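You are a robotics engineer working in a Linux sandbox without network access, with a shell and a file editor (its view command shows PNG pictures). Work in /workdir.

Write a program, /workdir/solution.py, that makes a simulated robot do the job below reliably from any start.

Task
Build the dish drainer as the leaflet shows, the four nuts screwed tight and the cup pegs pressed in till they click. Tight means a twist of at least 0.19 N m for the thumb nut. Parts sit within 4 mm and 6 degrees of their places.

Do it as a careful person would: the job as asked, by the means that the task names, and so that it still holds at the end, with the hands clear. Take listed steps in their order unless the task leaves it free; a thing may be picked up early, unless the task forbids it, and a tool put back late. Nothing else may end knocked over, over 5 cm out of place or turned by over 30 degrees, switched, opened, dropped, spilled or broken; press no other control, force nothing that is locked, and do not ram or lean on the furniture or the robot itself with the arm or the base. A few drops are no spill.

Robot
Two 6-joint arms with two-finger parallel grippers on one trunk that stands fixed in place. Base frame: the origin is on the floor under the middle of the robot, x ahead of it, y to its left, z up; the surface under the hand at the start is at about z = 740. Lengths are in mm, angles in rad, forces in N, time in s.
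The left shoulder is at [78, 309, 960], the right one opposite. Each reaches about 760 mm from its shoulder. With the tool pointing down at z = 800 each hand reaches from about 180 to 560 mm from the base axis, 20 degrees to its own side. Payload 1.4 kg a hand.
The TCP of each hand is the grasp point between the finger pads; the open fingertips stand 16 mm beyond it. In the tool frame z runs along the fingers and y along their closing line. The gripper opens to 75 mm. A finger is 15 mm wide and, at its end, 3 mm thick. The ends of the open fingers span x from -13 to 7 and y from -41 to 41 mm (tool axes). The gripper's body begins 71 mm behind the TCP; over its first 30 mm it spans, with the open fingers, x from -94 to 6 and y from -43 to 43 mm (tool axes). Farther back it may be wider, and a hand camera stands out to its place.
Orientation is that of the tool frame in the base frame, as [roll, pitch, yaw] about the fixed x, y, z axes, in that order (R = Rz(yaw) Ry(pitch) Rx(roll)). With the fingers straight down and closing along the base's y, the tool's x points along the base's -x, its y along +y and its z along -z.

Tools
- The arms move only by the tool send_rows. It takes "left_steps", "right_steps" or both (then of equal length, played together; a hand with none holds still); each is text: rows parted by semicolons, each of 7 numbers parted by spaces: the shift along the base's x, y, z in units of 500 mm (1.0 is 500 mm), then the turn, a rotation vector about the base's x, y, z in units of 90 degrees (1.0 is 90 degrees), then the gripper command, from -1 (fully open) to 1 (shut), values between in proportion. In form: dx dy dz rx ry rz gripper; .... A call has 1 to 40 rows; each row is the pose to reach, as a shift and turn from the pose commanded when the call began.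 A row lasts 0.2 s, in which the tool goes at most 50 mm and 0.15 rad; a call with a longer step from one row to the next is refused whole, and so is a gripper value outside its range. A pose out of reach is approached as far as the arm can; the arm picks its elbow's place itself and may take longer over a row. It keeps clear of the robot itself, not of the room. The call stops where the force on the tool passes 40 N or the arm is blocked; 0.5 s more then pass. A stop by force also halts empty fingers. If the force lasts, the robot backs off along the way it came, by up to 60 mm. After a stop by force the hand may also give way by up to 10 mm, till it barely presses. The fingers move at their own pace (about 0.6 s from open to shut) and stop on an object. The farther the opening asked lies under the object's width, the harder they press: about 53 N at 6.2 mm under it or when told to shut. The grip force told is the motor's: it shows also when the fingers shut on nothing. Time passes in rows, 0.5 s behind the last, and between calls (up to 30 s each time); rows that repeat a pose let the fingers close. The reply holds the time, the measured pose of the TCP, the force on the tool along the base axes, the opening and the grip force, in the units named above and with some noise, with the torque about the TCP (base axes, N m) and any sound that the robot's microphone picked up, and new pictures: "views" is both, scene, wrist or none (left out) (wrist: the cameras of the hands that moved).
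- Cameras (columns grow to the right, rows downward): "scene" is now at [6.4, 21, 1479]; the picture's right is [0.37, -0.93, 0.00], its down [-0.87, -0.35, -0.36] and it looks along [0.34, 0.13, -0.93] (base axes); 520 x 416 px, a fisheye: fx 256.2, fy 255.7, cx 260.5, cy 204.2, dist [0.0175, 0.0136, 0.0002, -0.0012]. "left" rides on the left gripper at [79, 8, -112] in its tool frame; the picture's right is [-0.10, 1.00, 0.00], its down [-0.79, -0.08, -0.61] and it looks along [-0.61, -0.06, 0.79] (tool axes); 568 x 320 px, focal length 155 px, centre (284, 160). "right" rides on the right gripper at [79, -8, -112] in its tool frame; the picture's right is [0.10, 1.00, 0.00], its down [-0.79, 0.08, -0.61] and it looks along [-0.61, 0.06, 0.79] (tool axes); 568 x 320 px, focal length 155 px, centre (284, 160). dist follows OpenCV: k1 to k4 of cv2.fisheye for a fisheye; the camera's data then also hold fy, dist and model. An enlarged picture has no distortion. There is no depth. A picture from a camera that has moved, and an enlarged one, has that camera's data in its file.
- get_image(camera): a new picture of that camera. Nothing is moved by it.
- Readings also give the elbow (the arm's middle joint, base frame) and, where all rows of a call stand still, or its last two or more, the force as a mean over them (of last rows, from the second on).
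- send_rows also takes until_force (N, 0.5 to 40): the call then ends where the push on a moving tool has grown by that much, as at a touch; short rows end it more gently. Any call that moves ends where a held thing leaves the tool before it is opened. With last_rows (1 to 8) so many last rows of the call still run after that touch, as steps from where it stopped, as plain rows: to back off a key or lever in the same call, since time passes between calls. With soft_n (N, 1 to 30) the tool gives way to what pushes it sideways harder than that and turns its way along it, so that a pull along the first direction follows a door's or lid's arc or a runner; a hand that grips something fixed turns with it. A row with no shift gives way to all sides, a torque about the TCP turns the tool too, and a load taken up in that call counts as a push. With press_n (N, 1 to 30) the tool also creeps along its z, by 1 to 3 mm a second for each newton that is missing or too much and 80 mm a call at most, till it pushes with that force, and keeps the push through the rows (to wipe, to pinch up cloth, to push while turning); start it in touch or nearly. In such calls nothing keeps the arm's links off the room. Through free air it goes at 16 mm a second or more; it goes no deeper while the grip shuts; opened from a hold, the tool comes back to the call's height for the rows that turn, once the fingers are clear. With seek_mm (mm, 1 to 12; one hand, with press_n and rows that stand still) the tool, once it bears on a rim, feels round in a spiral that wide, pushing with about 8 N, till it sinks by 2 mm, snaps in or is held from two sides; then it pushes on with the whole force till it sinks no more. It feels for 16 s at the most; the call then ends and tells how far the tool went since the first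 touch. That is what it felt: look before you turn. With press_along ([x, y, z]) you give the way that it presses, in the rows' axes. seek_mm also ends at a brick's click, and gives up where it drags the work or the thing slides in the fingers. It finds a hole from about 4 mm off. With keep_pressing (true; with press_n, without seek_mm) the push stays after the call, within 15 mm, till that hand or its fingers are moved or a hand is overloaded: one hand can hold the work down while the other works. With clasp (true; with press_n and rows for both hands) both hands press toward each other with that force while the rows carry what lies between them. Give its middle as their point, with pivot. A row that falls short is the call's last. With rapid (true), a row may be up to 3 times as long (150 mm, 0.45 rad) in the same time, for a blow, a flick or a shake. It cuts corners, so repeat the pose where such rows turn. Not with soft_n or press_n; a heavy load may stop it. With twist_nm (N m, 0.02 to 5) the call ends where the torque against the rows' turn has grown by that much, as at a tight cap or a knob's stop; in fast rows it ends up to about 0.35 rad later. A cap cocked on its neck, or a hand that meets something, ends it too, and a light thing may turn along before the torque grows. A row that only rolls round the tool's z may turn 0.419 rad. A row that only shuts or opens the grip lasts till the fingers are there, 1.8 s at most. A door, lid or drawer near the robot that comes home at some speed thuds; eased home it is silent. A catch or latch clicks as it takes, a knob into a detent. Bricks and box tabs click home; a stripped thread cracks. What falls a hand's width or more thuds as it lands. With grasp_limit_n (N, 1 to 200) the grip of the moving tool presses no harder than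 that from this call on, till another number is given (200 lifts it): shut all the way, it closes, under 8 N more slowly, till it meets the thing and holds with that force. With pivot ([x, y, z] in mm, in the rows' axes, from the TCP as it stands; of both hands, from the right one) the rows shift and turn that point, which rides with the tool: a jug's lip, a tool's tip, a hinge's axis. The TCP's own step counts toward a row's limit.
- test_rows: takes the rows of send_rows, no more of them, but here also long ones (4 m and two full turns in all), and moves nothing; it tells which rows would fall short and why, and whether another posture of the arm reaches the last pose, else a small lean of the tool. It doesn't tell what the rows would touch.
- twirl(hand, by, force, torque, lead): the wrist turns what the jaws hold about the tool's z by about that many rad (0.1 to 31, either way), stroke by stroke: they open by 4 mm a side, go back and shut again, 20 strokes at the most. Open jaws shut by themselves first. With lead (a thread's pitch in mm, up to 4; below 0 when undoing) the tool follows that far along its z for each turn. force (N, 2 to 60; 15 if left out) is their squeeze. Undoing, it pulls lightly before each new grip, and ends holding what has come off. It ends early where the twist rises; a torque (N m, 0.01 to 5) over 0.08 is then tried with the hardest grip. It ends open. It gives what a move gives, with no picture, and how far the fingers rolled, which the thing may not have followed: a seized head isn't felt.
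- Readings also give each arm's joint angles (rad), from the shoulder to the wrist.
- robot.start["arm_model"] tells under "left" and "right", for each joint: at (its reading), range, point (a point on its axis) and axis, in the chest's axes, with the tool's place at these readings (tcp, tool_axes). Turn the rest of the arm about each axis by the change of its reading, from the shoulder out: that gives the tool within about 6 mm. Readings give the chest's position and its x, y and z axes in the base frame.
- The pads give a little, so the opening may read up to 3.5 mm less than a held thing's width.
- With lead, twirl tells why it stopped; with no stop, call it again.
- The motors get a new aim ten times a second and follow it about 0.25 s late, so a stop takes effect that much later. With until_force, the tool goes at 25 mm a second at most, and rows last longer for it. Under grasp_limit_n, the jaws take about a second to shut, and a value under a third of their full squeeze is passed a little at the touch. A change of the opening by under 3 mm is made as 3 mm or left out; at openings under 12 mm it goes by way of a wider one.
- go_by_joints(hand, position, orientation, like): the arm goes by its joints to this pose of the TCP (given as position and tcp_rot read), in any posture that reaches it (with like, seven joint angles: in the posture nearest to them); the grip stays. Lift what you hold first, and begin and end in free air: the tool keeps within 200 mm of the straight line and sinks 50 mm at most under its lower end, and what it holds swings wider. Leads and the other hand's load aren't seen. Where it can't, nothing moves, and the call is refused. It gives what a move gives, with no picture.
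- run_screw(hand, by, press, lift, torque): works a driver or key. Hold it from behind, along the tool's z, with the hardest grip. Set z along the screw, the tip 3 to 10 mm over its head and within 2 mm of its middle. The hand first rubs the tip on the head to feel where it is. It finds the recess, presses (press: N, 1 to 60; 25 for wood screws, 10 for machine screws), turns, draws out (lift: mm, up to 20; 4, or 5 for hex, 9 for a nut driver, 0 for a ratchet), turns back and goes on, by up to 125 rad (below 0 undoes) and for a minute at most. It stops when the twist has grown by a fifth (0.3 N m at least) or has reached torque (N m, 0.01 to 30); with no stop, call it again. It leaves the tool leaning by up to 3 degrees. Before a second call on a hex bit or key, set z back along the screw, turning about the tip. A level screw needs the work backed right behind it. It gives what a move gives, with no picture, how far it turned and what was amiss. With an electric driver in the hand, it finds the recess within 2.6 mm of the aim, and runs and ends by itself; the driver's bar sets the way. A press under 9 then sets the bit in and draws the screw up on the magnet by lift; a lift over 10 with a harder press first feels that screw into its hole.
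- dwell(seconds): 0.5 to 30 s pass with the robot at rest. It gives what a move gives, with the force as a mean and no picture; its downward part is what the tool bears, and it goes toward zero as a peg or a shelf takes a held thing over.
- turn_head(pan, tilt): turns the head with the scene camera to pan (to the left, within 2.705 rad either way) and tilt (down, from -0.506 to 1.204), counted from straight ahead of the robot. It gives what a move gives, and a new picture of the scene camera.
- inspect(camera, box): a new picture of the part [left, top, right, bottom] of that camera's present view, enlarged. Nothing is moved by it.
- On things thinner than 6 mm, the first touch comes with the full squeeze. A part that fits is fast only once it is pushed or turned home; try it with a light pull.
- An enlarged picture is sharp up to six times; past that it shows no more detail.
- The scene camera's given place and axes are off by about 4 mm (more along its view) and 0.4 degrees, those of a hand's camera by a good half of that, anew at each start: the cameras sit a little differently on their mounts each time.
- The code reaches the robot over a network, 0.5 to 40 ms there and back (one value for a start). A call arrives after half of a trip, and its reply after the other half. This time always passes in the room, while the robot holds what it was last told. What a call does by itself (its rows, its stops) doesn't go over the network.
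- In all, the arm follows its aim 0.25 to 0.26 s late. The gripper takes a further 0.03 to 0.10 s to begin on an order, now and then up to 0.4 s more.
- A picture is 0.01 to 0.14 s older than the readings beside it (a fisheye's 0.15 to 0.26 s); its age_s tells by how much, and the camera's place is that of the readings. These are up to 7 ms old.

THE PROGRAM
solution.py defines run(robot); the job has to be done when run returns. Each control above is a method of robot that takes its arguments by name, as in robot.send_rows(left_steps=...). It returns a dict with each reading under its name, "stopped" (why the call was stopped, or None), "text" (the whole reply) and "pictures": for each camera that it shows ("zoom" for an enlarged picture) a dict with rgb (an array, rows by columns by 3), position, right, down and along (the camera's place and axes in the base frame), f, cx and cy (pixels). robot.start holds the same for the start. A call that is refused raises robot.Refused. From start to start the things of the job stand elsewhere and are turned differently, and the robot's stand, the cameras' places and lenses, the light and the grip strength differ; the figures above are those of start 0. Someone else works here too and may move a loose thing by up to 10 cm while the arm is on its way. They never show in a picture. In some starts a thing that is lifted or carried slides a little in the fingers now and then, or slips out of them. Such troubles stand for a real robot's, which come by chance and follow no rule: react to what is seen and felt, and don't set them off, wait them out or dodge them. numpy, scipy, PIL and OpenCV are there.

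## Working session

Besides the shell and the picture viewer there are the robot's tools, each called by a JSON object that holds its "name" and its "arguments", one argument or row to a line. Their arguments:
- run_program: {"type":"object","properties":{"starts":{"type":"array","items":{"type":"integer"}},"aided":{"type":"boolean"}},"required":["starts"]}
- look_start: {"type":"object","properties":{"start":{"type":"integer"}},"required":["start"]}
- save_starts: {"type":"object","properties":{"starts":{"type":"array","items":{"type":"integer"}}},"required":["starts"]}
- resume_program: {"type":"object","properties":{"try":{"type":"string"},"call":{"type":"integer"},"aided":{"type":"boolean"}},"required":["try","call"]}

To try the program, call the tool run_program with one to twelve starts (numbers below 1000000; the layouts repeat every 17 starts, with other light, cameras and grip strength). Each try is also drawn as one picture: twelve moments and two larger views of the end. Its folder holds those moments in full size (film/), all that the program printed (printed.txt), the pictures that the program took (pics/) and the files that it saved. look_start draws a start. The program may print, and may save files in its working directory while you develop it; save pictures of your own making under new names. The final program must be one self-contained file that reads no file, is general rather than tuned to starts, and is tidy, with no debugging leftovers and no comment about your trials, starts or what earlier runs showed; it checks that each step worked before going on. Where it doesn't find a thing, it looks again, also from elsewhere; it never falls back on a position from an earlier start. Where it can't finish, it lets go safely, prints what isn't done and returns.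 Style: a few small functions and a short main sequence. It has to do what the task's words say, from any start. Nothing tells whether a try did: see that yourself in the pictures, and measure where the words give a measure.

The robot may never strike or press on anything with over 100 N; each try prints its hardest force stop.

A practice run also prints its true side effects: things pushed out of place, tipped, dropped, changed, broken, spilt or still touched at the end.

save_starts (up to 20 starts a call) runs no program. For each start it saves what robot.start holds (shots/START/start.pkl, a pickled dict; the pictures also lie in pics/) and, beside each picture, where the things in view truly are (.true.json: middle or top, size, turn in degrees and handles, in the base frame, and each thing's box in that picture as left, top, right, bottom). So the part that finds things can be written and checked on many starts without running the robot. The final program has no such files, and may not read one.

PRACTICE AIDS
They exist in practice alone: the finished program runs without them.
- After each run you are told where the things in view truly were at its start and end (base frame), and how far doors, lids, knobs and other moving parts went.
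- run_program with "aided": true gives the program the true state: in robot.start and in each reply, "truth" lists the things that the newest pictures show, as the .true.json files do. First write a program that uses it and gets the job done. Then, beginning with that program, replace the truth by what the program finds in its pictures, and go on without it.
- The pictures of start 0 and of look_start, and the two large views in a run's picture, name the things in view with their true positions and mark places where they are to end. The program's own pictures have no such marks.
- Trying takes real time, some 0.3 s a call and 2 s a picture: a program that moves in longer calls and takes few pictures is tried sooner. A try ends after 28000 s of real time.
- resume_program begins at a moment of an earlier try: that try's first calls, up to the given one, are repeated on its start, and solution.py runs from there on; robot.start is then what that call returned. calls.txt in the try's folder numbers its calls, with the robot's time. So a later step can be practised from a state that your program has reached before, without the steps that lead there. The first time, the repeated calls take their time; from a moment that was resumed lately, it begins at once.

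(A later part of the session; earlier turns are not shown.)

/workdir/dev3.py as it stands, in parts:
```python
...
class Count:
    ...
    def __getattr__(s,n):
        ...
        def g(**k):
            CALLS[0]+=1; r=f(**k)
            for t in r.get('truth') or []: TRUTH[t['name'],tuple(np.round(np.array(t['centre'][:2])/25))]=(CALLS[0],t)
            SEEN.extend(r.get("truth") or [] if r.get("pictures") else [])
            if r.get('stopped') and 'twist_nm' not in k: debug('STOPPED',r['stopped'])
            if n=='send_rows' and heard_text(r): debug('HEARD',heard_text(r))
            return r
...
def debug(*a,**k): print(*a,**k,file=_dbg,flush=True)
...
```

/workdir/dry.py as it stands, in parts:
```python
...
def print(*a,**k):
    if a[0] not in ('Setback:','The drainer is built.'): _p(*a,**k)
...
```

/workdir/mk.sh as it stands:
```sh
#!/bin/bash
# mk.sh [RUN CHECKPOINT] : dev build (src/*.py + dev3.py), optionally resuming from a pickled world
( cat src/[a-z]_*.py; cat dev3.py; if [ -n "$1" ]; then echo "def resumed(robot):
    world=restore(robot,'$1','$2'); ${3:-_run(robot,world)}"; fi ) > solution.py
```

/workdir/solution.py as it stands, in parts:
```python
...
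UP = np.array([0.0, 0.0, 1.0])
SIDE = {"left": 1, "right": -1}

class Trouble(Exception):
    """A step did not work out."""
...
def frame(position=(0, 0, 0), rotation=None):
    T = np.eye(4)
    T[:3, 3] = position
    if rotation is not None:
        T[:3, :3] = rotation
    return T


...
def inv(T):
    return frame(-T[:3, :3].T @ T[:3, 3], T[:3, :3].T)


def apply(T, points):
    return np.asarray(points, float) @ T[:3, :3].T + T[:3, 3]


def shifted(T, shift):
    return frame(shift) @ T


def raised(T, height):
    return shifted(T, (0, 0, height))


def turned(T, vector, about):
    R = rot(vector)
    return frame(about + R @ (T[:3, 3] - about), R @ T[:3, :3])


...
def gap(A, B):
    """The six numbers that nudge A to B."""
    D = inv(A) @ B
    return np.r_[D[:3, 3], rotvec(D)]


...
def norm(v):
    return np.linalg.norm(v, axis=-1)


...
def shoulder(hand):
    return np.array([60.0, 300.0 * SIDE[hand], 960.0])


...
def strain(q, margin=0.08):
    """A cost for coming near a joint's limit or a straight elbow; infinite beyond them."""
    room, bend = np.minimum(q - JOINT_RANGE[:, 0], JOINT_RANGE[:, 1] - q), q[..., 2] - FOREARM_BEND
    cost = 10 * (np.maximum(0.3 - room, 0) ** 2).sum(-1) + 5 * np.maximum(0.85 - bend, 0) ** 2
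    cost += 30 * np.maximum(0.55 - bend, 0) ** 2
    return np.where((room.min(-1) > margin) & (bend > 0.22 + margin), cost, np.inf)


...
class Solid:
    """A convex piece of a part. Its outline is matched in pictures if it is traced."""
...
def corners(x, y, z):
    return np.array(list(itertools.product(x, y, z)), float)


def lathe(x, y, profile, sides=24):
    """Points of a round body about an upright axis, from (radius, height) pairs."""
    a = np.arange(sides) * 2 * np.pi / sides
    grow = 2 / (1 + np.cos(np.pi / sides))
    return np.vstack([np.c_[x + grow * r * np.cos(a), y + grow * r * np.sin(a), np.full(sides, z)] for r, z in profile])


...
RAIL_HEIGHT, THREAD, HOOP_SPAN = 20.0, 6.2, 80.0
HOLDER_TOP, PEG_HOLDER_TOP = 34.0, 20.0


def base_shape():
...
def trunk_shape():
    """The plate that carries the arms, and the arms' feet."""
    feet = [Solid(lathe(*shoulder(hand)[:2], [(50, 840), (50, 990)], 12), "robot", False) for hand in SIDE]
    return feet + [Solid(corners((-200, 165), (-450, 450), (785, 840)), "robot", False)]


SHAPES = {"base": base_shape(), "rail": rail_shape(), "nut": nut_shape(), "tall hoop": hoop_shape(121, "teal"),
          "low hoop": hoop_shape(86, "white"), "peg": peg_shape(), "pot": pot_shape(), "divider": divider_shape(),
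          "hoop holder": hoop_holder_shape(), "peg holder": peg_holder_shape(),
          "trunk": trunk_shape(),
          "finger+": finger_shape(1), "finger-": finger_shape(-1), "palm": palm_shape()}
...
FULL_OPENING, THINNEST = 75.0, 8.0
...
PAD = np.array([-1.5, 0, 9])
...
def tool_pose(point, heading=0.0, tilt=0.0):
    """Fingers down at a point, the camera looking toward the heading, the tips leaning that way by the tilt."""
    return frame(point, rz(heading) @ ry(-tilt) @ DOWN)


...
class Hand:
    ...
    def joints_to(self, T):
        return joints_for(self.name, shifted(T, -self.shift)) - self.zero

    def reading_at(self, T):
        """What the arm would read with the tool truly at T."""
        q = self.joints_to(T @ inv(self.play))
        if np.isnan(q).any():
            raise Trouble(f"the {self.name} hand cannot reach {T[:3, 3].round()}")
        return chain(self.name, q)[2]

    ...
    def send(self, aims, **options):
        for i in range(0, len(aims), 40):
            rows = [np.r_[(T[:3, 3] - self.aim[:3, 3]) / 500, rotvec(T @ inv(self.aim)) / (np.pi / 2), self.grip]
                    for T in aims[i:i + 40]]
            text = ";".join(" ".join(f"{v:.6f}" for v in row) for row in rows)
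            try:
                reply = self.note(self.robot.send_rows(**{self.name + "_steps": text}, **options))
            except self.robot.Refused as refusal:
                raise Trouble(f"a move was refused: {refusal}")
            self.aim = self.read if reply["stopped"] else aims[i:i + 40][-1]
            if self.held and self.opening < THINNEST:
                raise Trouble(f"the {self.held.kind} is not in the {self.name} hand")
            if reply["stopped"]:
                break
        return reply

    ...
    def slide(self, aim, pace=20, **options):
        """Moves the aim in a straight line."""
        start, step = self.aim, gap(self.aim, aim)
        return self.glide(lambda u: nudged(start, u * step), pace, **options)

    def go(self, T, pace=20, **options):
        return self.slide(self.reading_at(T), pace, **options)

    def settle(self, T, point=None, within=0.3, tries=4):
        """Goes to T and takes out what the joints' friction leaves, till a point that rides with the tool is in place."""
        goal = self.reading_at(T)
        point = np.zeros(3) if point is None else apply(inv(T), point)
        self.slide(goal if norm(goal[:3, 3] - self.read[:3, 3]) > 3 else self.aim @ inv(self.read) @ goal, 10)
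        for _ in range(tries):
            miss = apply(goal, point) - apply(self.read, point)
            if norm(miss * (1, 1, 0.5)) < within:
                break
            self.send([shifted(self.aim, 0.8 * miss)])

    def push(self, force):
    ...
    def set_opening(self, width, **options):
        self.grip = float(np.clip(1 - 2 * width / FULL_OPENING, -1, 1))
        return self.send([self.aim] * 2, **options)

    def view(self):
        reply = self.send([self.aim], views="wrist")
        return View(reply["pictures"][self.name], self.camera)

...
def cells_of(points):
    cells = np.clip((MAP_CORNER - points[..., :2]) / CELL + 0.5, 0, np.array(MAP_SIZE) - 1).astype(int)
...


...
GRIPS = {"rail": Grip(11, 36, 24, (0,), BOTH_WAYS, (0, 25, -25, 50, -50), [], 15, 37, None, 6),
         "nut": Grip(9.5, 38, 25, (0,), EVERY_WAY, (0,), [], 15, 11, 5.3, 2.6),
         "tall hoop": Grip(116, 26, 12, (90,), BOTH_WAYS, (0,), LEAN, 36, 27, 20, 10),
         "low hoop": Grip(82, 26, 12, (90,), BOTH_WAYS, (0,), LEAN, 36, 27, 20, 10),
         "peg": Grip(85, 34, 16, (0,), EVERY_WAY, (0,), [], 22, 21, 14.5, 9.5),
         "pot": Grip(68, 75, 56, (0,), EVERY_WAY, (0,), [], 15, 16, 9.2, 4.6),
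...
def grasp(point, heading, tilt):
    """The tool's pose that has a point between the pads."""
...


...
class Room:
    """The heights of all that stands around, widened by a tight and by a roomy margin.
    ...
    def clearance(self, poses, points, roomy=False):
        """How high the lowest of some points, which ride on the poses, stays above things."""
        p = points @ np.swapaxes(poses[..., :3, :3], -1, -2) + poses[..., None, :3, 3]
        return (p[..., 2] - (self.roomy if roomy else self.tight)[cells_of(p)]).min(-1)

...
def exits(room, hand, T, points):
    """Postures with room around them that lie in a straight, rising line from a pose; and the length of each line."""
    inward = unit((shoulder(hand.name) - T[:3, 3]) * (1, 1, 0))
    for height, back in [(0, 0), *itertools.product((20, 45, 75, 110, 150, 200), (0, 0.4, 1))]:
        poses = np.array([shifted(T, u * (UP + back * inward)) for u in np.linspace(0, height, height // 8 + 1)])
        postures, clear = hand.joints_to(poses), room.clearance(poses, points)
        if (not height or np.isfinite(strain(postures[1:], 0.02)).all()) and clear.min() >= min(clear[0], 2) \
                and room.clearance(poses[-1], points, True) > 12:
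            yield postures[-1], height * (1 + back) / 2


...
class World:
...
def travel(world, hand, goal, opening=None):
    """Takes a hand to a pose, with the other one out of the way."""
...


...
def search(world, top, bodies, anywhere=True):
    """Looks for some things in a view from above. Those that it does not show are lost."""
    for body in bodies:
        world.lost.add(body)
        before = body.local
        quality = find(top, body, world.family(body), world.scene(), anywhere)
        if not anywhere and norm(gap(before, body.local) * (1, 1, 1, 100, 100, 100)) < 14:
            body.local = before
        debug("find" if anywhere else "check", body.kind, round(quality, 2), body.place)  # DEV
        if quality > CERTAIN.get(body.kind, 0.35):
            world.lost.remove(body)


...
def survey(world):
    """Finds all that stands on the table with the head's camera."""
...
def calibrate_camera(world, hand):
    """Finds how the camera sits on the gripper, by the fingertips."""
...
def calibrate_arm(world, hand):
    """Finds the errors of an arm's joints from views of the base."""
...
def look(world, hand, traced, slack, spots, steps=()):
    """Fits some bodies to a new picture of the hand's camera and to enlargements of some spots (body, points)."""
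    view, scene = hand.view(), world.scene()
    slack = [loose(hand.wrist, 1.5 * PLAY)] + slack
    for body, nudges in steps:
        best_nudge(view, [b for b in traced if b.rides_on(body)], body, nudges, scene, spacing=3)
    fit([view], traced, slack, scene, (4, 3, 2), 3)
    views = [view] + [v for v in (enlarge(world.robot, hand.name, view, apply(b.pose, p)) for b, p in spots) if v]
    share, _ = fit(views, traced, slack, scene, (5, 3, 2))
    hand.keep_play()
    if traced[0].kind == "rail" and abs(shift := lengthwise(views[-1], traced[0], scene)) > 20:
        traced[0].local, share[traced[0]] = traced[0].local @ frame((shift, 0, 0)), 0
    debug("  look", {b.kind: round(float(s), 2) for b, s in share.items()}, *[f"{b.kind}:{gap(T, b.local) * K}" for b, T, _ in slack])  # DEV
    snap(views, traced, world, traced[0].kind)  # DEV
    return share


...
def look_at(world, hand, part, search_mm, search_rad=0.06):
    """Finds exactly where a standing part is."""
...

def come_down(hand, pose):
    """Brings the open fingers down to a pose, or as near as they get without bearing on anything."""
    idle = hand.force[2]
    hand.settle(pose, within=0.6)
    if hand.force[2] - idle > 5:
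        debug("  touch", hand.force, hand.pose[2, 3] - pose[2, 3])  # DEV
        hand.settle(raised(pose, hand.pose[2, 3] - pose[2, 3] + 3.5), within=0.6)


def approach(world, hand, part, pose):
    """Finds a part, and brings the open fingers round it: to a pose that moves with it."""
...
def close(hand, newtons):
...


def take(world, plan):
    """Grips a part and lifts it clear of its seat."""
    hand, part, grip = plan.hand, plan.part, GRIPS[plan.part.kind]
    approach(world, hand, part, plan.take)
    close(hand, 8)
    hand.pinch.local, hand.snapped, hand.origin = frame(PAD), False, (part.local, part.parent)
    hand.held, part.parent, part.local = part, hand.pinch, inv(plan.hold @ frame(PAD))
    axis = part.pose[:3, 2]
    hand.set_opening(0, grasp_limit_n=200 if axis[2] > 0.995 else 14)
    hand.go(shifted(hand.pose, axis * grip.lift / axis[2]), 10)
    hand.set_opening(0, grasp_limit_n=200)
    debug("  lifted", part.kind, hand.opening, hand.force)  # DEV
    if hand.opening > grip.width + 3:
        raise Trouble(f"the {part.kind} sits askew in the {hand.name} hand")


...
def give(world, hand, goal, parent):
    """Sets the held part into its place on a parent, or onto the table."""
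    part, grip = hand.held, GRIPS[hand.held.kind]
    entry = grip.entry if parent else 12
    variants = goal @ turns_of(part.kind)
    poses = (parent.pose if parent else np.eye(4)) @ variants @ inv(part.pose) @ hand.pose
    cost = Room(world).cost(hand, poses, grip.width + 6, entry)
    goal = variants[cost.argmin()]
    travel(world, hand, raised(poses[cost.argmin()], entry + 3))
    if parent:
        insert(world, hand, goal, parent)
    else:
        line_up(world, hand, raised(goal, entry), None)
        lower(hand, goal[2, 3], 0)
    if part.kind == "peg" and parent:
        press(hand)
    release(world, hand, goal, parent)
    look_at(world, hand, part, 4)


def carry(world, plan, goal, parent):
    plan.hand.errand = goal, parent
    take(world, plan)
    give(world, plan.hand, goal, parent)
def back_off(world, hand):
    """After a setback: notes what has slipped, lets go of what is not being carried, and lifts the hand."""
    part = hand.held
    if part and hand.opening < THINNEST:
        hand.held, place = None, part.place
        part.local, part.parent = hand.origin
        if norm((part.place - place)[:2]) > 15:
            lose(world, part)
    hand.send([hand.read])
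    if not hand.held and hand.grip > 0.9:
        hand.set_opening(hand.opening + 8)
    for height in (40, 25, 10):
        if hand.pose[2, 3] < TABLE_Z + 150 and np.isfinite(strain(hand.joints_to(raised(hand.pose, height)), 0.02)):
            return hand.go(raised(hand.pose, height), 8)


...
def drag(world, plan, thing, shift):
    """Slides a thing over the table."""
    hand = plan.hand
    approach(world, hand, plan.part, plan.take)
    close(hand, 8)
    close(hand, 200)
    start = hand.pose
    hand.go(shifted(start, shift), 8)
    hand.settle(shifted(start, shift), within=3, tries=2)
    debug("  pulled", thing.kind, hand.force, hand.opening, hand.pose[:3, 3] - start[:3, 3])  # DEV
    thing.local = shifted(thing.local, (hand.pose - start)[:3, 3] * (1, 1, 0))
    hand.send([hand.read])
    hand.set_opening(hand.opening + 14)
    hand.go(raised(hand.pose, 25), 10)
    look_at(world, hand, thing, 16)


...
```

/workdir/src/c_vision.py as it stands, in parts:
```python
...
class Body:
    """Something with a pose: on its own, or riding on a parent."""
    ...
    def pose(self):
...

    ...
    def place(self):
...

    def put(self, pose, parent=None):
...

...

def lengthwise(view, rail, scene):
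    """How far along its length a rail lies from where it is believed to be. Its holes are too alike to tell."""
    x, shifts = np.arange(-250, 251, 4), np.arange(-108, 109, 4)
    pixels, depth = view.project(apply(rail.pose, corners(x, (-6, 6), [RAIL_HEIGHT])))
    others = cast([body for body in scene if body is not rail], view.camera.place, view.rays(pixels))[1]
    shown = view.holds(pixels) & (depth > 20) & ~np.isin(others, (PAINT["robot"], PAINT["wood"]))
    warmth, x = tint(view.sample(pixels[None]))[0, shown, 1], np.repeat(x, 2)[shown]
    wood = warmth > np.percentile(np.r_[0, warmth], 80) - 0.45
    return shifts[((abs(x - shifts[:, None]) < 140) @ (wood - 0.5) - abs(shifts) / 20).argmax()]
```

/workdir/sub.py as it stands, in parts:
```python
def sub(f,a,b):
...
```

```bash
cd /workdir && cp -r src bak_043 && cat sub.py && python - <<'E'
exec(open('sub.py').read())
sub('d_hand','''            self.aim = self.read if reply["stopped"] else aims[i:i + 40][-1]
            if self.held and self.opening < THINNEST:
                raise Trouble(f"the {self.held.kind} is not in the {self.name} hand")
''','''            last, short = aims[i:i + 40][-1], f"{self.name} hand out of reach" in reply["text"]
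            self.aim = self.read if reply["stopped"] or short else last
            if self.held and self.opening < THINNEST:
                raise Trouble(f"the {self.held.kind} is not in the {self.name} hand")
            if short and norm(gap(self.read, last) * MM) > 14:
                raise Trouble(f"the {self.name} arm falls short of {last[:3, 3].round()}")
''')
sub('d_hand','''    def settle(self, T, point=None, within=0.3, tries=4):
        """Goes to T and takes out what the joints' friction leaves, till a point that rides with the tool is in place."""
        goal = self.reading_at(T)
        point = np.zeros(3) if point is None else apply(inv(T), point)
        self.slide(goal if norm(goal[:3, 3] - self.read[:3, 3]) > 3 else self.aim @ inv(self.read) @ goal, 10)
        for _ in range(tries):
            miss = apply(goal, point) - apply(self.read, point)
            if norm(miss * (1, 1, 0.5)) < within:
                break
            self.send([shifted(self.aim, 0.8 * miss)])
''','''    def settle(self, T, within=0.6):
        """Goes to T and takes out what the joints' friction leaves, unless something is in the way."""
        goal, idle = self.reading_at(T), self.force
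        self.slide(goal if norm(goal[:3, 3] - self.read[:3, 3]) > 3 else self.aim @ inv(self.read) @ goal, 10)
        for _ in range(4):
            miss = (goal - self.read)[:3, 3]
            if norm(miss * (1, 1, 0.5)) < within or norm(self.force - idle) > 16:
                break
            self.send([shifted(self.aim, 0.8 * miss.clip(-5, 5))])

    def relax(self, lift=0.0):
        """Stops pressing on whatever the hand touches."""
        self.slide(raised(self.read, lift))
''')
sub('a_geom','''SIDE = {''','''MM = np.array([1, 1, 1, 100, 100, 100])  # weighs a shift and a turn alike
SIDE = {''')
sub('g_world','(1, 1, 1, 100, 100, 100)','MM')
sub('h_skills','''def come_down(hand, pose):
    """Brings the open fingers down to a pose, or as near as they get without bearing on anything."""
    idle = hand.force[2]
    hand.settle(pose, within=0.6)
    if hand.force[2] - idle > 5:
        debug("  touch", hand.force, hand.pose[2, 3] - pose[2, 3])  # DEV
        hand.settle(raised(pose, hand.pose[2, 3] - pose[2, 3] + 3.5), within=0.6)
''','''def come_down(hand, pose):
    """Brings the open fingers down to a pose, or as near as they get without bearing on anything."""
    idle = hand.force[2]
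    hand.settle(pose)
    if hand.force[2] - idle > 5:
        debug("  touch", hand.force, hand.pose[2, 3] - pose[2, 3])  # DEV
        hand.relax(1)
    if norm((hand.pose - pose)[:3, 3]) > 6:
        raise Trouble(f"something is in the way of the {hand.name} hand")
''')
sub('h_skills','''    if traced[0].kind == "rail" and abs(shift := lengthwise(views[-1], traced[0], scene)) > 20:
        traced[0].local, share[traced[0]] = traced[0].local @ frame((shift, 0, 0)), 0
''','')
s=open('src/c_vision.py').read(); open('src/c_vision.py','w').write(s[:s.index('def lengthwise')])
sub('h_skills','''    axis = part.pose[:3, 2]
    hand.set_opening(0, grasp_limit_n=200 if axis[2] > 0.995 else 14)
    hand.go(shifted(hand.pose, axis * grip.lift / axis[2]), 10)
''','''    hand.set_opening(0, grasp_limit_n=200 if part.pose[2, 2] > 0.995 else 14)
    hand.go(raised(hand.pose, grip.lift), 10)
''')
sub('h_skills','''    hand.send([hand.read])
    if not hand.held''','''    hand.relax()
    if not hand.held''')
sub('h_skills','''    hand.send([hand.read])
    hand.set_opening(hand.opening + 14)''','''    hand.relax()
    hand.set_opening(hand.opening + 14)''')
sub('h_skills','within=3, tries=2)','within=3)')
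sub('h_skills','''    look_at(world, hand, part, 4)


def carry''','''    look_at(world, hand, part, 4)
    if parent:
        part.local = goal


def carry''')
sub('b_shapes','''    feet = [Solid(lathe(*shoulder(hand)[:2], [(50, 840), (50, 990)], 12), "robot", False) for hand in SIDE]
    return feet + [Solid(corners((-200, 165), (-450, 450), (785, 840)), "robot", False)]''','''    feet = [Solid(lathe(*shoulder(hand)[:2], [(72, PLATE_Z[1]), (72, 990)], 12), "robot", False) for hand in SIDE]
    return feet + [Solid(corners((-200, PLATE_X), (-450, 450), PLATE_Z), "robot", False, bulk=False)]''')
sub('b_shapes','''HOLDER_TOP, PEG_HOLDER_TOP = 34.0, 20.0
''','''HOLDER_TOP, PEG_HOLDER_TOP = 34.0, 20.0
PLATE_X, PLATE_Z, PLATE_MARGIN = 165.0, (785.0, 840.0), 14.0
''')
sub('f_plan','''        """How high the lowest of some points, which ride on the poses, stays above things."""''','''        """How far some points, which ride on the poses, stay above things and off the robot's plate."""''')
sub('f_plan','''        return (p[..., 2] - (self.roomy if roomy else self.tight)[cells_of(p)]).min(-1)''','''        x, z = p[..., 0], p[..., 2]
        plate = np.hypot(np.maximum(x - PLATE_X, 0), z - z.clip(*PLATE_Z)) - PLATE_MARGIN
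        return np.minimum(z - (self.roomy if roomy else self.tight)[cells_of(p)], plate).min(-1)''')
sub('f_plan','''    for height, back in [(0, 0), *itertools.product((20, 45, 75, 110, 150, 200), (0, 0.4, 1))]:
        poses = np.array([shifted(T, u * (UP + back * inward)) for u in np.linspace(0, height, height // 8 + 1)])''','''    ways = [UP, UP + 0.4 * inward, UP + inward, UP + (0.7, 0, 0)]
    for height, way in [(0, UP), *itertools.product((20, 45, 75, 110, 150, 200), ways)]:
        poses = np.array([shifted(T, u * way) for u in np.linspace(0, height, height // 8 + 1)])''')
sub('f_plan','yield postures[-1], height * (1 + back) / 2','yield postures[-1], height * (1 + norm(way - UP)) / 2')
E
cat >> dev3.py <<'E'
TAPE=[]; _rec=open('looks.pkl','wb')
Body.__getstate__=lambda s:{k:v for k,v in s.__dict__.items() if k!='solids'}
Body.__setstate__=lambda s,d:s.__dict__.update(d,solids=SHAPES.get(d['kind'],[]))
def recorded(fn):
    def g(world,*args):
        keep=world.robot,world.clutter,world.table; world.clutter=world.table=None
        for o in world.hands+[world]: o.robot=None
        blob=pickle.dumps((world,args)); _,world.clutter,world.table=keep
        for o in world.hands+[world]: o.robot=keep[0]
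        TAPE.clear()
        try: return fn(world,*args)
        finally: pickle.dump((fn.__name__,CALLS[0],len(SHOTS)-1,blob,[{**r,'pictures':{n:{**p,'rgb':int(p['rgb'].sum(dtype=np.int64))} for n,p in r['pictures'].items()}} for r in TAPE]),_rec); _rec.flush()
    return g
sight=recorded(sight); look_at=recorded(look_at)
E
python - <<'E'
s=open('/workdir/dev3.py').read()
s=s.replace("CALLS[0]+=1; r=f(**k)\n","CALLS[0]+=1; r=f(**k); TAPE.append(r); del TAPE[:-4]\n            for l in r['text'].split('\\n'):\n                if 'out of reach' in l: debug('SHORT',l[l.index(':'):],CALLS[0])\n")
open('/workdir/dev3.py','w').write(s)
E
cat > exp31.py <<'E'
def hoop_truth(hand,part):
    SEEN.clear(); hand.view(); c=apply(part.pose,(0,0,50)); P=[t for t in SEEN if 'hoop' in t['name'] and 'holder' not in t['name']]
    return min(P,key=lambda t:norm(c-t['centre'])) if P else None
def resumed(robot):
    world=World(robot); survey(world); hand=world.hands[1]; calibrate_camera(world,hand); calibrate_arm(world,hand)
    rng=np.random.default_rng(int(robot.start['left_position'][0]*10))
    hoops=sorted([b for b in world.kit if b.kind.endswith('hoop')],key=lambda b:b.place[0])
    for k,part in enumerate(hoops):
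        top=121 if 'tall' in part.kind else 86
        depth,lean,newtons=rng.choice([5,13]),rng.choice([14,22]),rng.choice([8,14])
        GRIPS[part.kind]=GRIPS[part.kind]._replace(height=top-depth)
        room=Room(world,[part]); best=None
        for yaw,s in itertools.product((np.pi/2,-np.pi/2),(1,-1)):
            hold=grasp((0,0,top-depth),yaw,0); T=part.pose@turned(np.eye(4),(0,s*np.radians(lean),0),(top-depth)*UP)@hold
            c=float(strain(hand.joints_to(raised(T,36))))
            if T[0,2]>0 and (best is None or c<best[0]): best=c,T,hold
        try:
            approach(world,hand,part,best[1]); close(hand,8); hand.set_opening(0,grasp_limit_n=int(newtons)); o0=hand.opening; start=hand.pose
            hand.held=part; part.put(part.pose,hand.pinch)
            hand.go(raised(hand.pose,38),10); o1=hand.opening; f=hand.force[2]; up=(hand.pose-start)[:3,3]
            hand.set_opening(0,grasp_limit_n=200); part.parent,part.local=hand.pinch,inv(best[2]@frame(PAD))
            t=hoop_truth(hand,part)
            debug('RESULT',part.kind,'depth',depth,'lean',lean,'N',newtons,'open',o0,o1,hand.opening,'F',f,up,t and (t['tilt'],apply(part.pose,(0,0,top/2+.5))-t['centre']))
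            travel(world,hand,tool_pose((330,-560,900),-1.2,0.2))
        except Trouble as e: debug('RESULT',part.kind,'depth',depth,'lean',lean,'N',newtons,'FAILED',e)
        hand.held=None; world.kit.remove(part); hand.relax(); hand.set_opening(30)
E
./mk.sh && cat exp31.py >> solution.py && python -c "import ast;ast.parse(open('solution.py').read())"
```

```text
def sub(f,a,b):
    s=open('/workdir/src/'+f).read(); assert s.count(a)==1,(f,a,s.count(a)); open('/workdir/src/'+f,'w').write(s.replace(a,b))Traceback (most recent call last):
  File "<stdin>", line 2, in <module>
  File "<string>", line 2, in sub
FileNotFoundError: [Errno 2] No such file or directory: '/workdir/src/d_hand'
```

{"name": "run_program", "arguments": {
  "starts": [1,2,4,5,10,13],
  "aided": true
}}

```text
start 1: the program ran to its end; ended at 120 s after 97 calls; force stops 0; side effects: none; picture: runs/046_start1/film.png
truly, at the start (base frame, mm): drainer base middle [505.0, -83.0, 761.0], turned -91.0 degrees; drainer rail middle [454.0, 111.0, 750.0], turned 2.0 degrees; drainer rail middle [445.0, 158.0, 750.0], turned 0.0 degrees; tall hoop middle [542.0, -337.0, 806.0], turned -3.0 degrees; tall hoop middle [500.0, -335.0, 806.0], turned -3.0 degrees; tall hoop middle [458.0, -333.0, 806.0], turned -3.0 degrees; low hoop middle [416.0, -330.0, 788.0], turned -3.0 degrees; low hoop middle [374.0, -328.0, 788.0], turned -3.0 degrees; low hoop middle [332.0, -326.0, 788.0], turned -3.0 degrees; cutlery pot middle [610.0, -414.0, 780.0], turned 2.0 degrees; pot divider middle [435.0, -479.0, 790.0], turned 97.0 degrees; thumb nut middle [341.0, -33.0, 747.0], turned 12.0 degrees; thumb nut middle [289.0, -200.0, 747.0], turned -22.0 degrees; thumb nut middle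 [274.0, -335.0, 747.0], turned 119.0 degrees; thumb nut middle [311.0, -481.0, 747.0], turned 58.0 degrees; cup peg middle [392.0, 230.0, 795.0], turned -52.0 degrees
truly, at the end (base frame, mm): drainer base middle [505.0, -83.0, 761.0], turned -91.0 degrees; drainer rail middle [454.0, 111.0, 750.0], turned 2.0 degrees; drainer rail middle [445.0, 158.0, 750.0], turned 0.0 degrees; tall hoop middle [542.0, -337.0, 806.0], turned -3.0 degrees; tall hoop middle [500.0, -335.0, 806.0], turned -3.0 degrees; tall hoop middle [458.0, -333.0, 806.0], turned -3.0 degrees; low hoop middle [416.0, -330.0, 788.0], turned -3.0 degrees; low hoop middle [375.0, -328.0, 788.0], turned -3.0 degrees; low hoop middle [226.0, -323.0, 743.0], turned 0.0 degrees; cutlery pot middle [610.0, -414.0, 780.0], turned 2.0 degrees; pot divider middle [435.0, -479.0, 790.0], turned 97.0 degrees; thumb nut middle [341.0, -33.0, 747.0], turned 12.0 degrees; thumb nut middle [289.0, -200.0, 747.0], turned -22.0 degrees; thumb nut middle [241.0, -346.0, 747.0], turned 146.0 degrees; thumb nut middle [311.0, -481.0, 747.0], turned 58.0 degrees; cup peg middle [392.0, 230.0, 795.0], turned -52.0 degrees
tion.py", line 1790, in run
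    try: (globals().get('resumed') or _run)(Count(robot))
         ~~~~~~~~~~~~~~~~~~~~~~~~~~~~~~~~~~^^^^^^^^^^^^^^
  File "solution.py", line 1876, in resumed
    hand.held=None; world.kit.remove(part); hand.relax(); hand.set_opening(30)
                                            ^^^^^^^^^^
AttributeError: 'Hand' object has no attribute 'relax'. Did you mean: 'read'?

real time 62

start 2: the program ran to its end; ended at 121 s after 100 calls; force stops 0; side effects: drainer hoop is still touched; picture: runs/046_start2/film.png
truly, at the start (base frame, mm): drainer base middle [552.0, 50.0, 761.0], turned -92.0 degrees; drainer rail middle [482.0, 238.0, 750.0], turned 0.0 degrees; drainer rail middle [561.0, 310.0, 750.0], turned 4.0 degrees; tall hoop middle [590.0, -221.0, 806.0], turned -2.0 degrees; tall hoop middle [548.0, -220.0, 806.0], turned -2.0 degrees; tall hoop middle [506.0, -219.0, 806.0], turned -2.0 degrees; low hoop middle [464.0, -217.0, 788.0], turned -2.0 degrees; low hoop middle [422.0, -216.0, 788.0], turned -2.0 degrees; low hoop middle [380.0, -215.0, 788.0], turned -2.0 degrees; cutlery pot middle [541.0, -378.0, 780.0], turned -54.0 degrees; pot divider middle [350.0, -358.0, 790.0], turned 76.0 degrees; thumb nut middle [416.0, 391.0, 747.0], turned -15.0 degrees; thumb nut middle [391.0, 126.0, 747.0], turned -94.0 degrees; thumb nut middle [333.0, -98.0, 747.0], turned 57.0 degrees; thumb nut middle [321.0, -275.0, 747.0], turned -46.0 degrees; cup peg middle [488.0, 409.0, 795.0], turned -97.0 degrees
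truly, at the end (base frame, mm): drainer base middle [552.0, 50.0, 761.0], turned -92.0 degrees; drainer rail middle [482.0, 238.0, 750.0], turned 0.0 degrees; drainer rail middle [561.0, 310.0, 750.0], turned 4.0 degrees; tall hoop middle [590.0, -221.0, 806.0], turned -2.0 degrees; tall hoop middle [548.0, -220.0, 806.0], turned -2.0 degrees; tall hoop middle [506.0, -219.0, 806.0], turned -2.0 degrees; low hoop middle [464.0, -217.0, 788.0], turned -2.0 degrees; low hoop middle [422.0, -216.0, 788.0], turned -2.0 degrees; low hoop middle [330.0, -575.0, 845.0], turned -158.0 degrees; cutlery pot middle [541.0, -378.0, 780.0], turned -54.0 degrees; pot divider middle [350.0, -358.0, 790.0], turned 76.0 degrees; thumb nut middle [416.0, 391.0, 747.0], turned -15.0 degrees; thumb nut middle [391.0, 126.0, 747.0], turned -94.0 degrees; thumb nut middle [333.0, -98.0, 747.0], turned 57.0 degrees; thumb nut middle [321.0, -275.0, 747.0], turned -46.0 degrees; cup peg middle [488.0, 409.0, 795.0], turned -97.0 degrees
tion.py", line 1790, in run
    try: (globals().get('resumed') or _run)(Count(robot))
         ~~~~~~~~~~~~~~~~~~~~~~~~~~~~~~~~~~^^^^^^^^^^^^^^
  File "solution.py", line 1876, in resumed
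    hand.held=None; world.kit.remove(part); hand.relax(); hand.set_opening(30)
                                            ^^^^^^^^^^
AttributeError: 'Hand' object has no attribute 'relax'. Did you mean: 'read'?

real time 60

start 4: the program ran to its end; ended at 120 s after 96 calls; force stops 0; side effects: drainer hoop is still touched; picture: runs/046_start4/film.png
truly, at the start (base frame, mm): drainer base middle [530.0, 57.0, 761.0], turned -83.0 degrees; drainer rail middle [457.0, 253.0, 750.0], turned 1.0 degrees; drainer rail middle [447.0, 299.0, 750.0], turned 0.0 degrees; tall hoop middle [532.0, -188.0, 806.0], turned -2.0 degrees; tall hoop middle [490.0, -187.0, 806.0], turned -2.0 degrees; tall hoop middle [448.0, -185.0, 806.0], turned -2.0 degrees; low hoop middle [406.0, -183.0, 788.0], turned -2.0 degrees; low hoop middle [364.0, -182.0, 788.0], turned -2.0 degrees; low hoop middle [322.0, -180.0, 788.0], turned -2.0 degrees; cutlery pot middle [495.0, -355.0, 780.0], turned 41.0 degrees; pot divider middle [374.0, -371.0, 790.0], turned -137.0 degrees; thumb nut middle [259.0, 305.0, 747.0], turned -92.0 degrees; thumb nut middle [275.0, 41.0, 747.0], turned 164.0 degrees; thumb nut middle [364.0, 155.0, 747.0], turned -48.0 degrees; thumb nut middle [332.0, 67.0, 747.0], turned -55.0 degrees; cup peg middle [355.0, 377.0, 795.0], turned -59.0 degrees
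truly, at the end (base frame, mm): drainer base middle [530.0, 57.0, 761.0], turned -83.0 degrees; drainer rail middle [457.0, 253.0, 750.0], turned 1.0 degrees; drainer rail middle [447.0, 299.0, 750.0], turned 0.0 degrees; tall hoop middle [532.0, -188.0, 806.0], turned -2.0 degrees; tall hoop middle [490.0, -187.0, 806.0], turned -2.0 degrees; tall hoop middle [448.0, -185.0, 806.0], turned -2.0 degrees; low hoop middle [406.0, -183.0, 788.0], turned -2.0 degrees; low hoop middle [364.0, -182.0, 788.0], turned -2.0 degrees; low hoop middle [339.0, -569.0, 856.0], turned -158.0 degrees; cutlery pot middle [495.0, -355.0, 780.0], turned 41.0 degrees; pot divider middle [374.0, -371.0, 790.0], turned -137.0 degrees; thumb nut middle [259.0, 305.0, 747.0], turned -92.0 degrees; thumb nut middle [275.0, 41.0, 747.0], turned 164.0 degrees; thumb nut middle [364.0, 155.0, 747.0], turned -48.0 degrees; thumb nut middle [332.0, 67.0, 747.0], turned -55.0 degrees; cup peg middle [355.0, 377.0, 795.0], turned -59.0 degrees
tion.py", line 1790, in run
    try: (globals().get('resumed') or _run)(Count(robot))
         ~~~~~~~~~~~~~~~~~~~~~~~~~~~~~~~~~~^^^^^^^^^^^^^^
  File "solution.py", line 1876, in resumed
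    hand.held=None; world.kit.remove(part); hand.relax(); hand.set_opening(30)
                                            ^^^^^^^^^^
AttributeError: 'Hand' object has no attribute 'relax'. Did you mean: 'read'?

real time 67

start 5: the program ran to its end; ended at 124 s after 99 calls; force stops 0; side effects: drainer hoop is still touched; picture: runs/046_start5/film.png
truly, at the start (base frame, mm): drainer base middle [529.0, 60.0, 761.0], turned -89.0 degrees; drainer rail middle [492.0, 257.0, 750.0], turned -1.0 degrees; drainer rail middle [665.0, 315.0, 750.0], turned 173.0 degrees; tall hoop middle [585.0, -195.0, 806.0], turned 0.0 degrees; tall hoop middle [543.0, -195.0, 806.0], turned 0.0 degrees; tall hoop middle [501.0, -195.0, 806.0], turned 0.0 degrees; low hoop middle [459.0, -195.0, 788.0], turned 0.0 degrees; low hoop middle [417.0, -195.0, 788.0], turned 0.0 degrees; low hoop middle [375.0, -195.0, 788.0], turned 0.0 degrees; cutlery pot middle [503.0, -333.0, 780.0], turned 152.0 degrees; pot divider middle [393.0, -315.0, 790.0], turned 2.0 degrees; thumb nut middle [321.0, 359.0, 747.0], turned 48.0 degrees; thumb nut middle [312.0, 275.0, 747.0], turned -56.0 degrees; thumb nut middle [433.0, 320.0, 747.0], turned 151.0 degrees; thumb nut middle [352.0, -38.0, 747.0], turned 136.0 degrees; cup peg middle [437.0, 437.0, 795.0], turned -93.0 degrees
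truly, at the end (base frame, mm): drainer base middle [529.0, 60.0, 761.0], turned -89.0 degrees; drainer rail middle [492.0, 257.0, 750.0], turned -1.0 degrees; drainer rail middle [665.0, 315.0, 750.0], turned 173.0 degrees; tall hoop middle [584.0, -195.0, 806.0], turned 0.0 degrees; tall hoop middle [542.0, -195.0, 806.0], turned 0.0 degrees; tall hoop middle [500.0, -195.0, 806.0], turned 0.0 degrees; low hoop middle [458.0, -195.0, 788.0], turned 0.0 degrees; low hoop middle [416.0, -195.0, 788.0], turned 0.0 degrees; low hoop middle [333.0, -573.0, 853.0], turned -158.0 degrees; cutlery pot middle [503.0, -333.0, 780.0], turned 152.0 degrees; pot divider middle [393.0, -315.0, 790.0], turned 2.0 degrees; thumb nut middle [321.0, 359.0, 747.0], turned 48.0 degrees; thumb nut middle [312.0, 275.0, 747.0], turned -56.0 degrees; thumb nut middle [433.0, 320.0, 747.0], turned 151.0 degrees; thumb nut middle [352.0, -38.0, 747.0], turned 136.0 degrees; cup peg middle [437.0, 437.0, 795.0], turned -93.0 degrees
tion.py", line 1790, in run
    try: (globals().get('resumed') or _run)(Count(robot))
         ~~~~~~~~~~~~~~~~~~~~~~~~~~~~~~~~~~^^^^^^^^^^^^^^
  File "solution.py", line 1876, in resumed
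    hand.held=None; world.kit.remove(part); hand.relax(); hand.set_opening(30)
                                            ^^^^^^^^^^
AttributeError: 'Hand' object has no attribute 'relax'. Did you mean: 'read'?

real time 64

start 10: the program ran to its end; ended at 116 s after 94 calls; force stops 0; side effects: drainer hoop is still touched; picture: runs/046_start10/film.png
truly, at the start (base frame, mm): drainer base middle [535.0, -16.0, 761.0], turned -87.0 degrees; drainer rail middle [535.0, 175.0, 750.0], turned 176.0 degrees; drainer rail middle [479.0, 238.0, 750.0], turned 5.0 degrees; tall hoop middle [533.0, -268.0, 806.0], turned 0.0 degrees; tall hoop middle [491.0, -268.0, 806.0], turned 0.0 degrees; tall hoop middle [449.0, -268.0, 806.0], turned 0.0 degrees; low hoop middle [407.0, -269.0, 788.0], turned 0.0 degrees; low hoop middle [365.0, -269.0, 788.0], turned 0.0 degrees; low hoop middle [323.0, -269.0, 788.0], turned 0.0 degrees; cutlery pot middle [758.0, -314.0, 780.0], turned 88.0 degrees; pot divider middle [374.0, -401.0, 790.0], turned -129.0 degrees; thumb nut middle [353.0, 27.0, 747.0], turned -125.0 degrees; thumb nut middle [333.0, -110.0, 747.0], turned -50.0 degrees; thumb nut middle [354.0, 167.0, 747.0], turned -27.0 degrees; cup peg middle [342.0, 369.0, 795.0], turned -108.0 degrees; cup peg middle [395.0, 352.0, 795.0], turned -108.0 degrees
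truly, at the end (base frame, mm): drainer base middle [535.0, -16.0, 761.0], turned -87.0 degrees; drainer rail middle [535.0, 175.0, 750.0], turned 176.0 degrees; drainer rail middle [479.0, 238.0, 750.0], turned 5.0 degrees; tall hoop middle [533.0, -268.0, 806.0], turned 1.0 degrees; tall hoop middle [491.0, -268.0, 806.0], turned 1.0 degrees; tall hoop middle [449.0, -268.0, 806.0], turned 1.0 degrees; low hoop middle [407.0, -269.0, 788.0], turned 1.0 degrees; low hoop middle [365.0, -269.0, 788.0], turned 1.0 degrees; low hoop middle [334.0, -567.0, 849.0], turned -159.0 degrees; cutlery pot middle [758.0, -314.0, 780.0], turned 88.0 degrees; pot divider middle [374.0, -401.0, 790.0], turned -129.0 degrees; thumb nut middle [353.0, 27.0, 747.0], turned -125.0 degrees; thumb nut middle [333.0, -110.0, 747.0], turned -50.0 degrees; thumb nut middle [354.0, 167.0, 747.0], turned -27.0 degrees; thumb nut middle [635.0, -208.0, 747.0], turned -42.0 degrees; cup peg middle [342.0, 369.0, 795.0], turned -108.0 degrees
tion.py", line 1790, in run
    try: (globals().get('resumed') or _run)(Count(robot))
         ~~~~~~~~~~~~~~~~~~~~~~~~~~~~~~~~~~^^^^^^^^^^^^^^
  File "solution.py", line 1876, in resumed
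    hand.held=None; world.kit.remove(part); hand.relax(); hand.set_opening(30)
                                            ^^^^^^^^^^
AttributeError: 'Hand' object has no attribute 'relax'. Did you mean: 'read'?

real time 59

start 13: the program ran to its end; ended at 129 s after 98 calls; force stops 0; side effects: drainer hoop is still touched; picture: runs/046_start13/film.png
truly, at the start (base frame, mm): drainer base middle [441.0, 44.0, 761.0], turned -90.0 degrees; drainer rail middle [377.0, 247.0, 750.0], turned -1.0 degrees; drainer rail middle [339.0, 314.0, 750.0], turned -3.0 degrees; tall hoop middle [537.0, -197.0, 806.0], turned -3.0 degrees; tall hoop middle [495.0, -195.0, 806.0], turned -3.0 degrees; tall hoop middle [453.0, -193.0, 806.0], turned -3.0 degrees; low hoop middle [411.0, -191.0, 788.0], turned -3.0 degrees; low hoop middle [369.0, -190.0, 788.0], turned -3.0 degrees; low hoop middle [327.0, -188.0, 788.0], turned -3.0 degrees; cutlery pot middle [583.0, -338.0, 780.0], turned 149.0 degrees; pot divider middle [303.0, -333.0, 790.0], turned -114.0 degrees; thumb nut middle [316.0, 419.0, 747.0], turned 18.0 degrees; thumb nut middle [240.0, -199.0, 747.0], turned 89.0 degrees; thumb nut middle [207.0, -314.0, 747.0], turned 49.0 degrees; thumb nut middle [228.0, -122.0, 747.0], turned -130.0 degrees; cup peg middle [415.0, 404.0, 795.0], turned -95.0 degrees
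truly, at the end (base frame, mm): drainer base middle [441.0, 44.0, 761.0], turned -90.0 degrees; drainer rail middle [377.0, 247.0, 750.0], turned -1.0 degrees; drainer rail middle [339.0, 314.0, 750.0], turned -3.0 degrees; tall hoop middle [537.0, -197.0, 806.0], turned -2.0 degrees; tall hoop middle [495.0, -195.0, 806.0], turned -2.0 degrees; tall hoop middle [453.0, -193.0, 806.0], turned -2.0 degrees; low hoop middle [411.0, -191.0, 788.0], turned -2.0 degrees; low hoop middle [369.0, -190.0, 788.0], turned -2.0 degrees; low hoop middle [340.0, -559.0, 864.0], turned -158.0 degrees; cutlery pot middle [583.0, -338.0, 780.0], turned 149.0 degrees; pot divider middle [303.0, -333.0, 790.0], turned -114.0 degrees; thumb nut middle [316.0, 419.0, 747.0], turned 18.0 degrees; thumb nut middle [240.0, -199.0, 747.0], turned 89.0 degrees; thumb nut middle [207.0, -314.0, 747.0], turned 49.0 degrees; thumb nut middle [228.0, -122.0, 747.0], turned -130.0 degrees; cup peg middle [415.0, 404.0, 795.0], turned -95.0 degrees
tion.py", line 1790, in run
    try: (globals().get('resumed') or _run)(Count(robot))
         ~~~~~~~~~~~~~~~~~~~~~~~~~~~~~~~~~~^^^^^^^^^^^^^^
  File "solution.py", line 1876, in resumed
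    hand.held=None; world.kit.remove(part); hand.relax(); hand.set_opening(30)
                                            ^^^^^^^^^^
AttributeError: 'Hand' object has no attribute 'relax'. Did you mean: 'read'?

real time 68
```

```bash
cd /workdir && grep -h RESULT runs/046*/debug.txt | cut -c1-150; cat > sub.py <<'E'
def sub(f,a,b):
    f='/workdir/src/'+f.removesuffix('.py')+'.py'; s=open(f).read()
    if s.count(a)!=1: print('!! NOT APPLIED',f,s.count(a),a[:70]); return
    open(f,'w').write(s.replace(a,b))
def redef(f,name,new):
    """replace a whole top-level def (or method, if name starts with '.')"""
    import re
    f='/workdir/src/'+f.removesuffix('.py')+'.py'; s=open(f).read()
    pat=(r'^    def %s\(.*?(?=^    def |^    @|^\S|\Z)'%name[1:]) if name[0]=='.' else (r'^def %s\(.*?(?=^[^\s)]|\Z)'%name)
    m=re.search(pat,s,re.S|re.M)
    if not m: print('!! NO DEF',name); return
    tail=re.search(r'\n*\Z',m[0])[0]
    open(f,'w').write(s[:m.start()]+(new.strip('\n')+tail if new else '')+s[m.end():])
E
python - <<'E'
exec(open('sub.py').read())
sub('d_hand','''            self.aim = self.read if reply["stopped"] else aims[i:i + 40][-1]
            if self.held and self.opening < THINNEST:
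                raise Trouble(f"the {self.held.kind} is not in the {self.name} hand")
''','''            last, short = aims[i:i + 40][-1], f"{self.name} hand out of reach" in reply["text"]
            self.aim = self.read if reply["stopped"] or short else last
            if self.held and self.opening < THINNEST:
                raise Trouble(f"the {self.held.kind} is not in the {self.name} hand")
            if short and norm(gap(self.read, last) * MM) > 14:
                raise Trouble(f"the {self.name} arm falls short of {last[:3, 3].round()}")
''')
redef('d_hand','.settle','''
    def settle(self, T, within=0.6):
        """Goes to T and takes out what the joints' friction leaves, unless something is in the way."""
        goal, idle = self.reading_at(T), self.force
        self.slide(goal if norm(goal[:3, 3] - self.read[:3, 3]) > 3 else self.aim @ inv(self.read) @ goal, 10)
        for _ in range(4):
            miss = (goal - self.read)[:3, 3]
            if norm(miss * (1, 1, 0.5)) < within or norm(self.force - idle) > 16:
                break
            self.send([shifted(self.aim, 0.8 * miss.clip(-5, 5))])

    def relax(self, lift=0.0):
        """Stops pressing on whatever the hand touches."""
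        self.slide(raised(self.read, lift))
''')
sub('a_geom','''SIDE = {''','''MM = np.array([1, 1, 1, 100, 100, 100])  # weighs a shift and a turn alike
SIDE = {''')
sub('g_world','(1, 1, 1, 100, 100, 100)','MM')
redef('h_skills','come_down','''
def come_down(hand, pose):
    """Brings the open fingers down to a pose, or as near as they get without bearing on anything."""
    idle = hand.force[2]
    hand.settle(pose)
    if hand.force[2] - idle > 5:
        debug("  touch", hand.force, hand.pose[2, 3] - pose[2, 3])  # DEV
        hand.relax(1)
    if norm((hand.pose - pose)[:3, 3]) > 6:
        raise Trouble(f"something is in the way of the {hand.name} hand")
''')
sub('h_skills','''    if traced[0].kind == "rail" and abs(shift := lengthwise(views[-1], traced[0], scene)) > 20:
        traced[0].local, share[traced[0]] = traced[0].local @ frame((shift, 0, 0)), 0
''','')
redef('c_vision','lengthwise','')
sub('h_skills','''    axis = part.pose[:3, 2]
    hand.set_opening(0, grasp_limit_n=200 if axis[2] > 0.995 else 14)
    hand.go(shifted(hand.pose, axis * grip.lift / axis[2]), 10)
''','''    hand.set_opening(0, grasp_limit_n=200 if part.pose[2, 2] > 0.995 else 14)
    hand.go(raised(hand.pose, grip.lift), 10)
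''')
sub('h_skills','''    hand.send([hand.read])
    if not hand.held''','''    hand.relax()
    if not hand.held''')
sub('h_skills','''    hand.send([hand.read])
    hand.set_opening(hand.opening + 14)''','''    hand.relax()
    hand.set_opening(hand.opening + 14)''')
sub('h_skills','within=3, tries=2)','within=3)')
sub('h_skills','''    look_at(world, hand, part, 4)


def carry''','''    look_at(world, hand, part, 4)
    if parent:
        part.local = goal


def carry''')
sub('b_shapes','''    feet = [Solid(lathe(*shoulder(hand)[:2], [(50, 840), (50, 990)], 12), "robot", False) for hand in SIDE]
    return feet + [Solid(corners((-200, 165), (-450, 450), (785, 840)), "robot", False)]''','''    feet = [Solid(lathe(*shoulder(hand)[:2], [(72, PLATE_Z[1]), (72, 990)], 12), "robot", False) for hand in SIDE]
    return feet + [Solid(corners((-200, PLATE_X), (-450, 450), PLATE_Z), "robot", False, bulk=False)]''')
sub('b_shapes','''HOLDER_TOP, PEG_HOLDER_TOP = 34.0, 20.0
''','''HOLDER_TOP, PEG_HOLDER_TOP = 34.0, 20.0
PLATE_X, PLATE_Z, PLATE_MARGIN = 165.0, (785.0, 840.0), 14.0
''')
sub('f_plan','''        """How high the lowest of some points, which ride on the poses, stays above things."""''','''        """How far some points, which ride on the poses, stay above things and off the robot's plate."""''')
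sub('f_plan','''        return (p[..., 2] - (self.roomy if roomy else self.tight)[cells_of(p)]).min(-1)''','''        x, z = p[..., 0], p[..., 2]
        plate = np.hypot(np.maximum(x - PLATE_X, 0), z - z.clip(*PLATE_Z)) - PLATE_MARGIN
        return np.minimum(z - (self.roomy if roomy else self.tight)[cells_of(p)], plate).min(-1)''')
sub('f_plan','''    for height, back in [(0, 0), *itertools.product((20, 45, 75, 110, 150, 200), (0, 0.4, 1))]:
        poses = np.array([shifted(T, u * (UP + back * inward)) for u in np.linspace(0, height, height // 8 + 1)])''','''    ways = [UP, UP + 0.4 * inward, UP + inward, UP + (0.7, 0, 0)]
    for height, way in [(0, UP), *itertools.product((20, 45, 75, 110, 150, 200), ways)]:
        poses = np.array([shifted(T, u * way) for u in np.linspace(0, height, height // 8 + 1)])''')
sub('f_plan','yield postures[-1], height * (1 + back) / 2','yield postures[-1], height * (1 + norm(way - UP)) / 2')
E
diff -r src bak_043 | grep -c '^[<>]'; sed -i 's/hand.relax(); hand.set_opening(30)/hand.relax(); hand.set_opening(60); hand.go(raised(hand.pose,40))/; s/tool_pose((330,-560,900),-1.2,0.2)/tool_pose((150,-720,900),-1.2,0.6)/' exp31.py; ./mk.sh && cat exp31.py >> solution.py && python -c "import ast;ast.parse(open('solution.py').read())"; grep -c "def relax" solution.py; timeout 500 python dry.py 9 16
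```

```text
RESULT low hoop depth 5 lean 22 N 14 FAILED the low hoop is not in the right hand
RESULT low hoop depth 5 lean 14 N 8 open 14.2 11.8 11.0 F -2.4 [-1.6  0.  37.5] (12, array([-1.3,  2.6,  5. ]))
RESULT low hoop depth 13 lean 22 N 8 open 15.4 11.5 11.0 F -1.0 [-1.3  0.3 36.8] (21, array([-8.1,  2.9, 10. ]))
RESULT low hoop depth 5 lean 22 N 14 open 15.6 11.2 10.9 F -0.1 [-1.1  0.2 37.3] (18, array([-3.5,  4.4,  8.8]))
RESULT low hoop depth 13 lean 14 N 8 open 13.9 11.5 11.1 F -3.0 [-0.4 -0.3 37.4] (13, array([-0. ,  1.4,  7.8]))
RESULT low hoop depth 13 lean 22 N 14 open 15.1 11.5 11.1 F -2.6 [-1.7  1.3 36.6] (20, array([-3.3,  4.1,  9. ]))
77
1
9 9s 488s |S[-30. -20.]0 l0.0 l0.0 |S[-30. -20.]0 r0.0 (0,156) l0.0 (0,156) r0.2 (0,156) l1.1 the left hand finds no free way to [363. 178. 808.] ['<lambda>', 'build', 'add_part', 'carry', 'give', 'travel', 'move', 'plan_route'] FAIL again @attempt><lambda>>get_ready>survey
16 11s 538s |S[-110.   10.]2 l0.1 l0.0 | r0.0 (0,156) l0.0 (0,156) r0.9 (0,156) Xinf no hand can bring a nut to its place ['<lambda>', 'build', 'add_part'] FAIL again @attempt><lambda>>get_ready>survey
```

```bash
cd /workdir && sed -i 's/depth,lean,newtons=.*/depth,newtons=list(itertools.product((7,16),(8,20,200)))[(k+k0)%6]; lean=20/; s/    hoops=sorted/    k0=int(world.base.place[0]+world.base.place[1]*3)\/\/7\n    hoops=sorted/' exp31.py && ./mk.sh && cat exp31.py >> solution.py && python -c "import ast;ast.parse(open('solution.py').read())" && grep -n "k0" solution.py
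```

```text
1858:    k0=int(world.base.place[0]+world.base.place[1]*3)//7
1862:        depth,newtons=list(itertools.product((7,16),(8,20,200)))[(k+k0)%6]; lean=20
```

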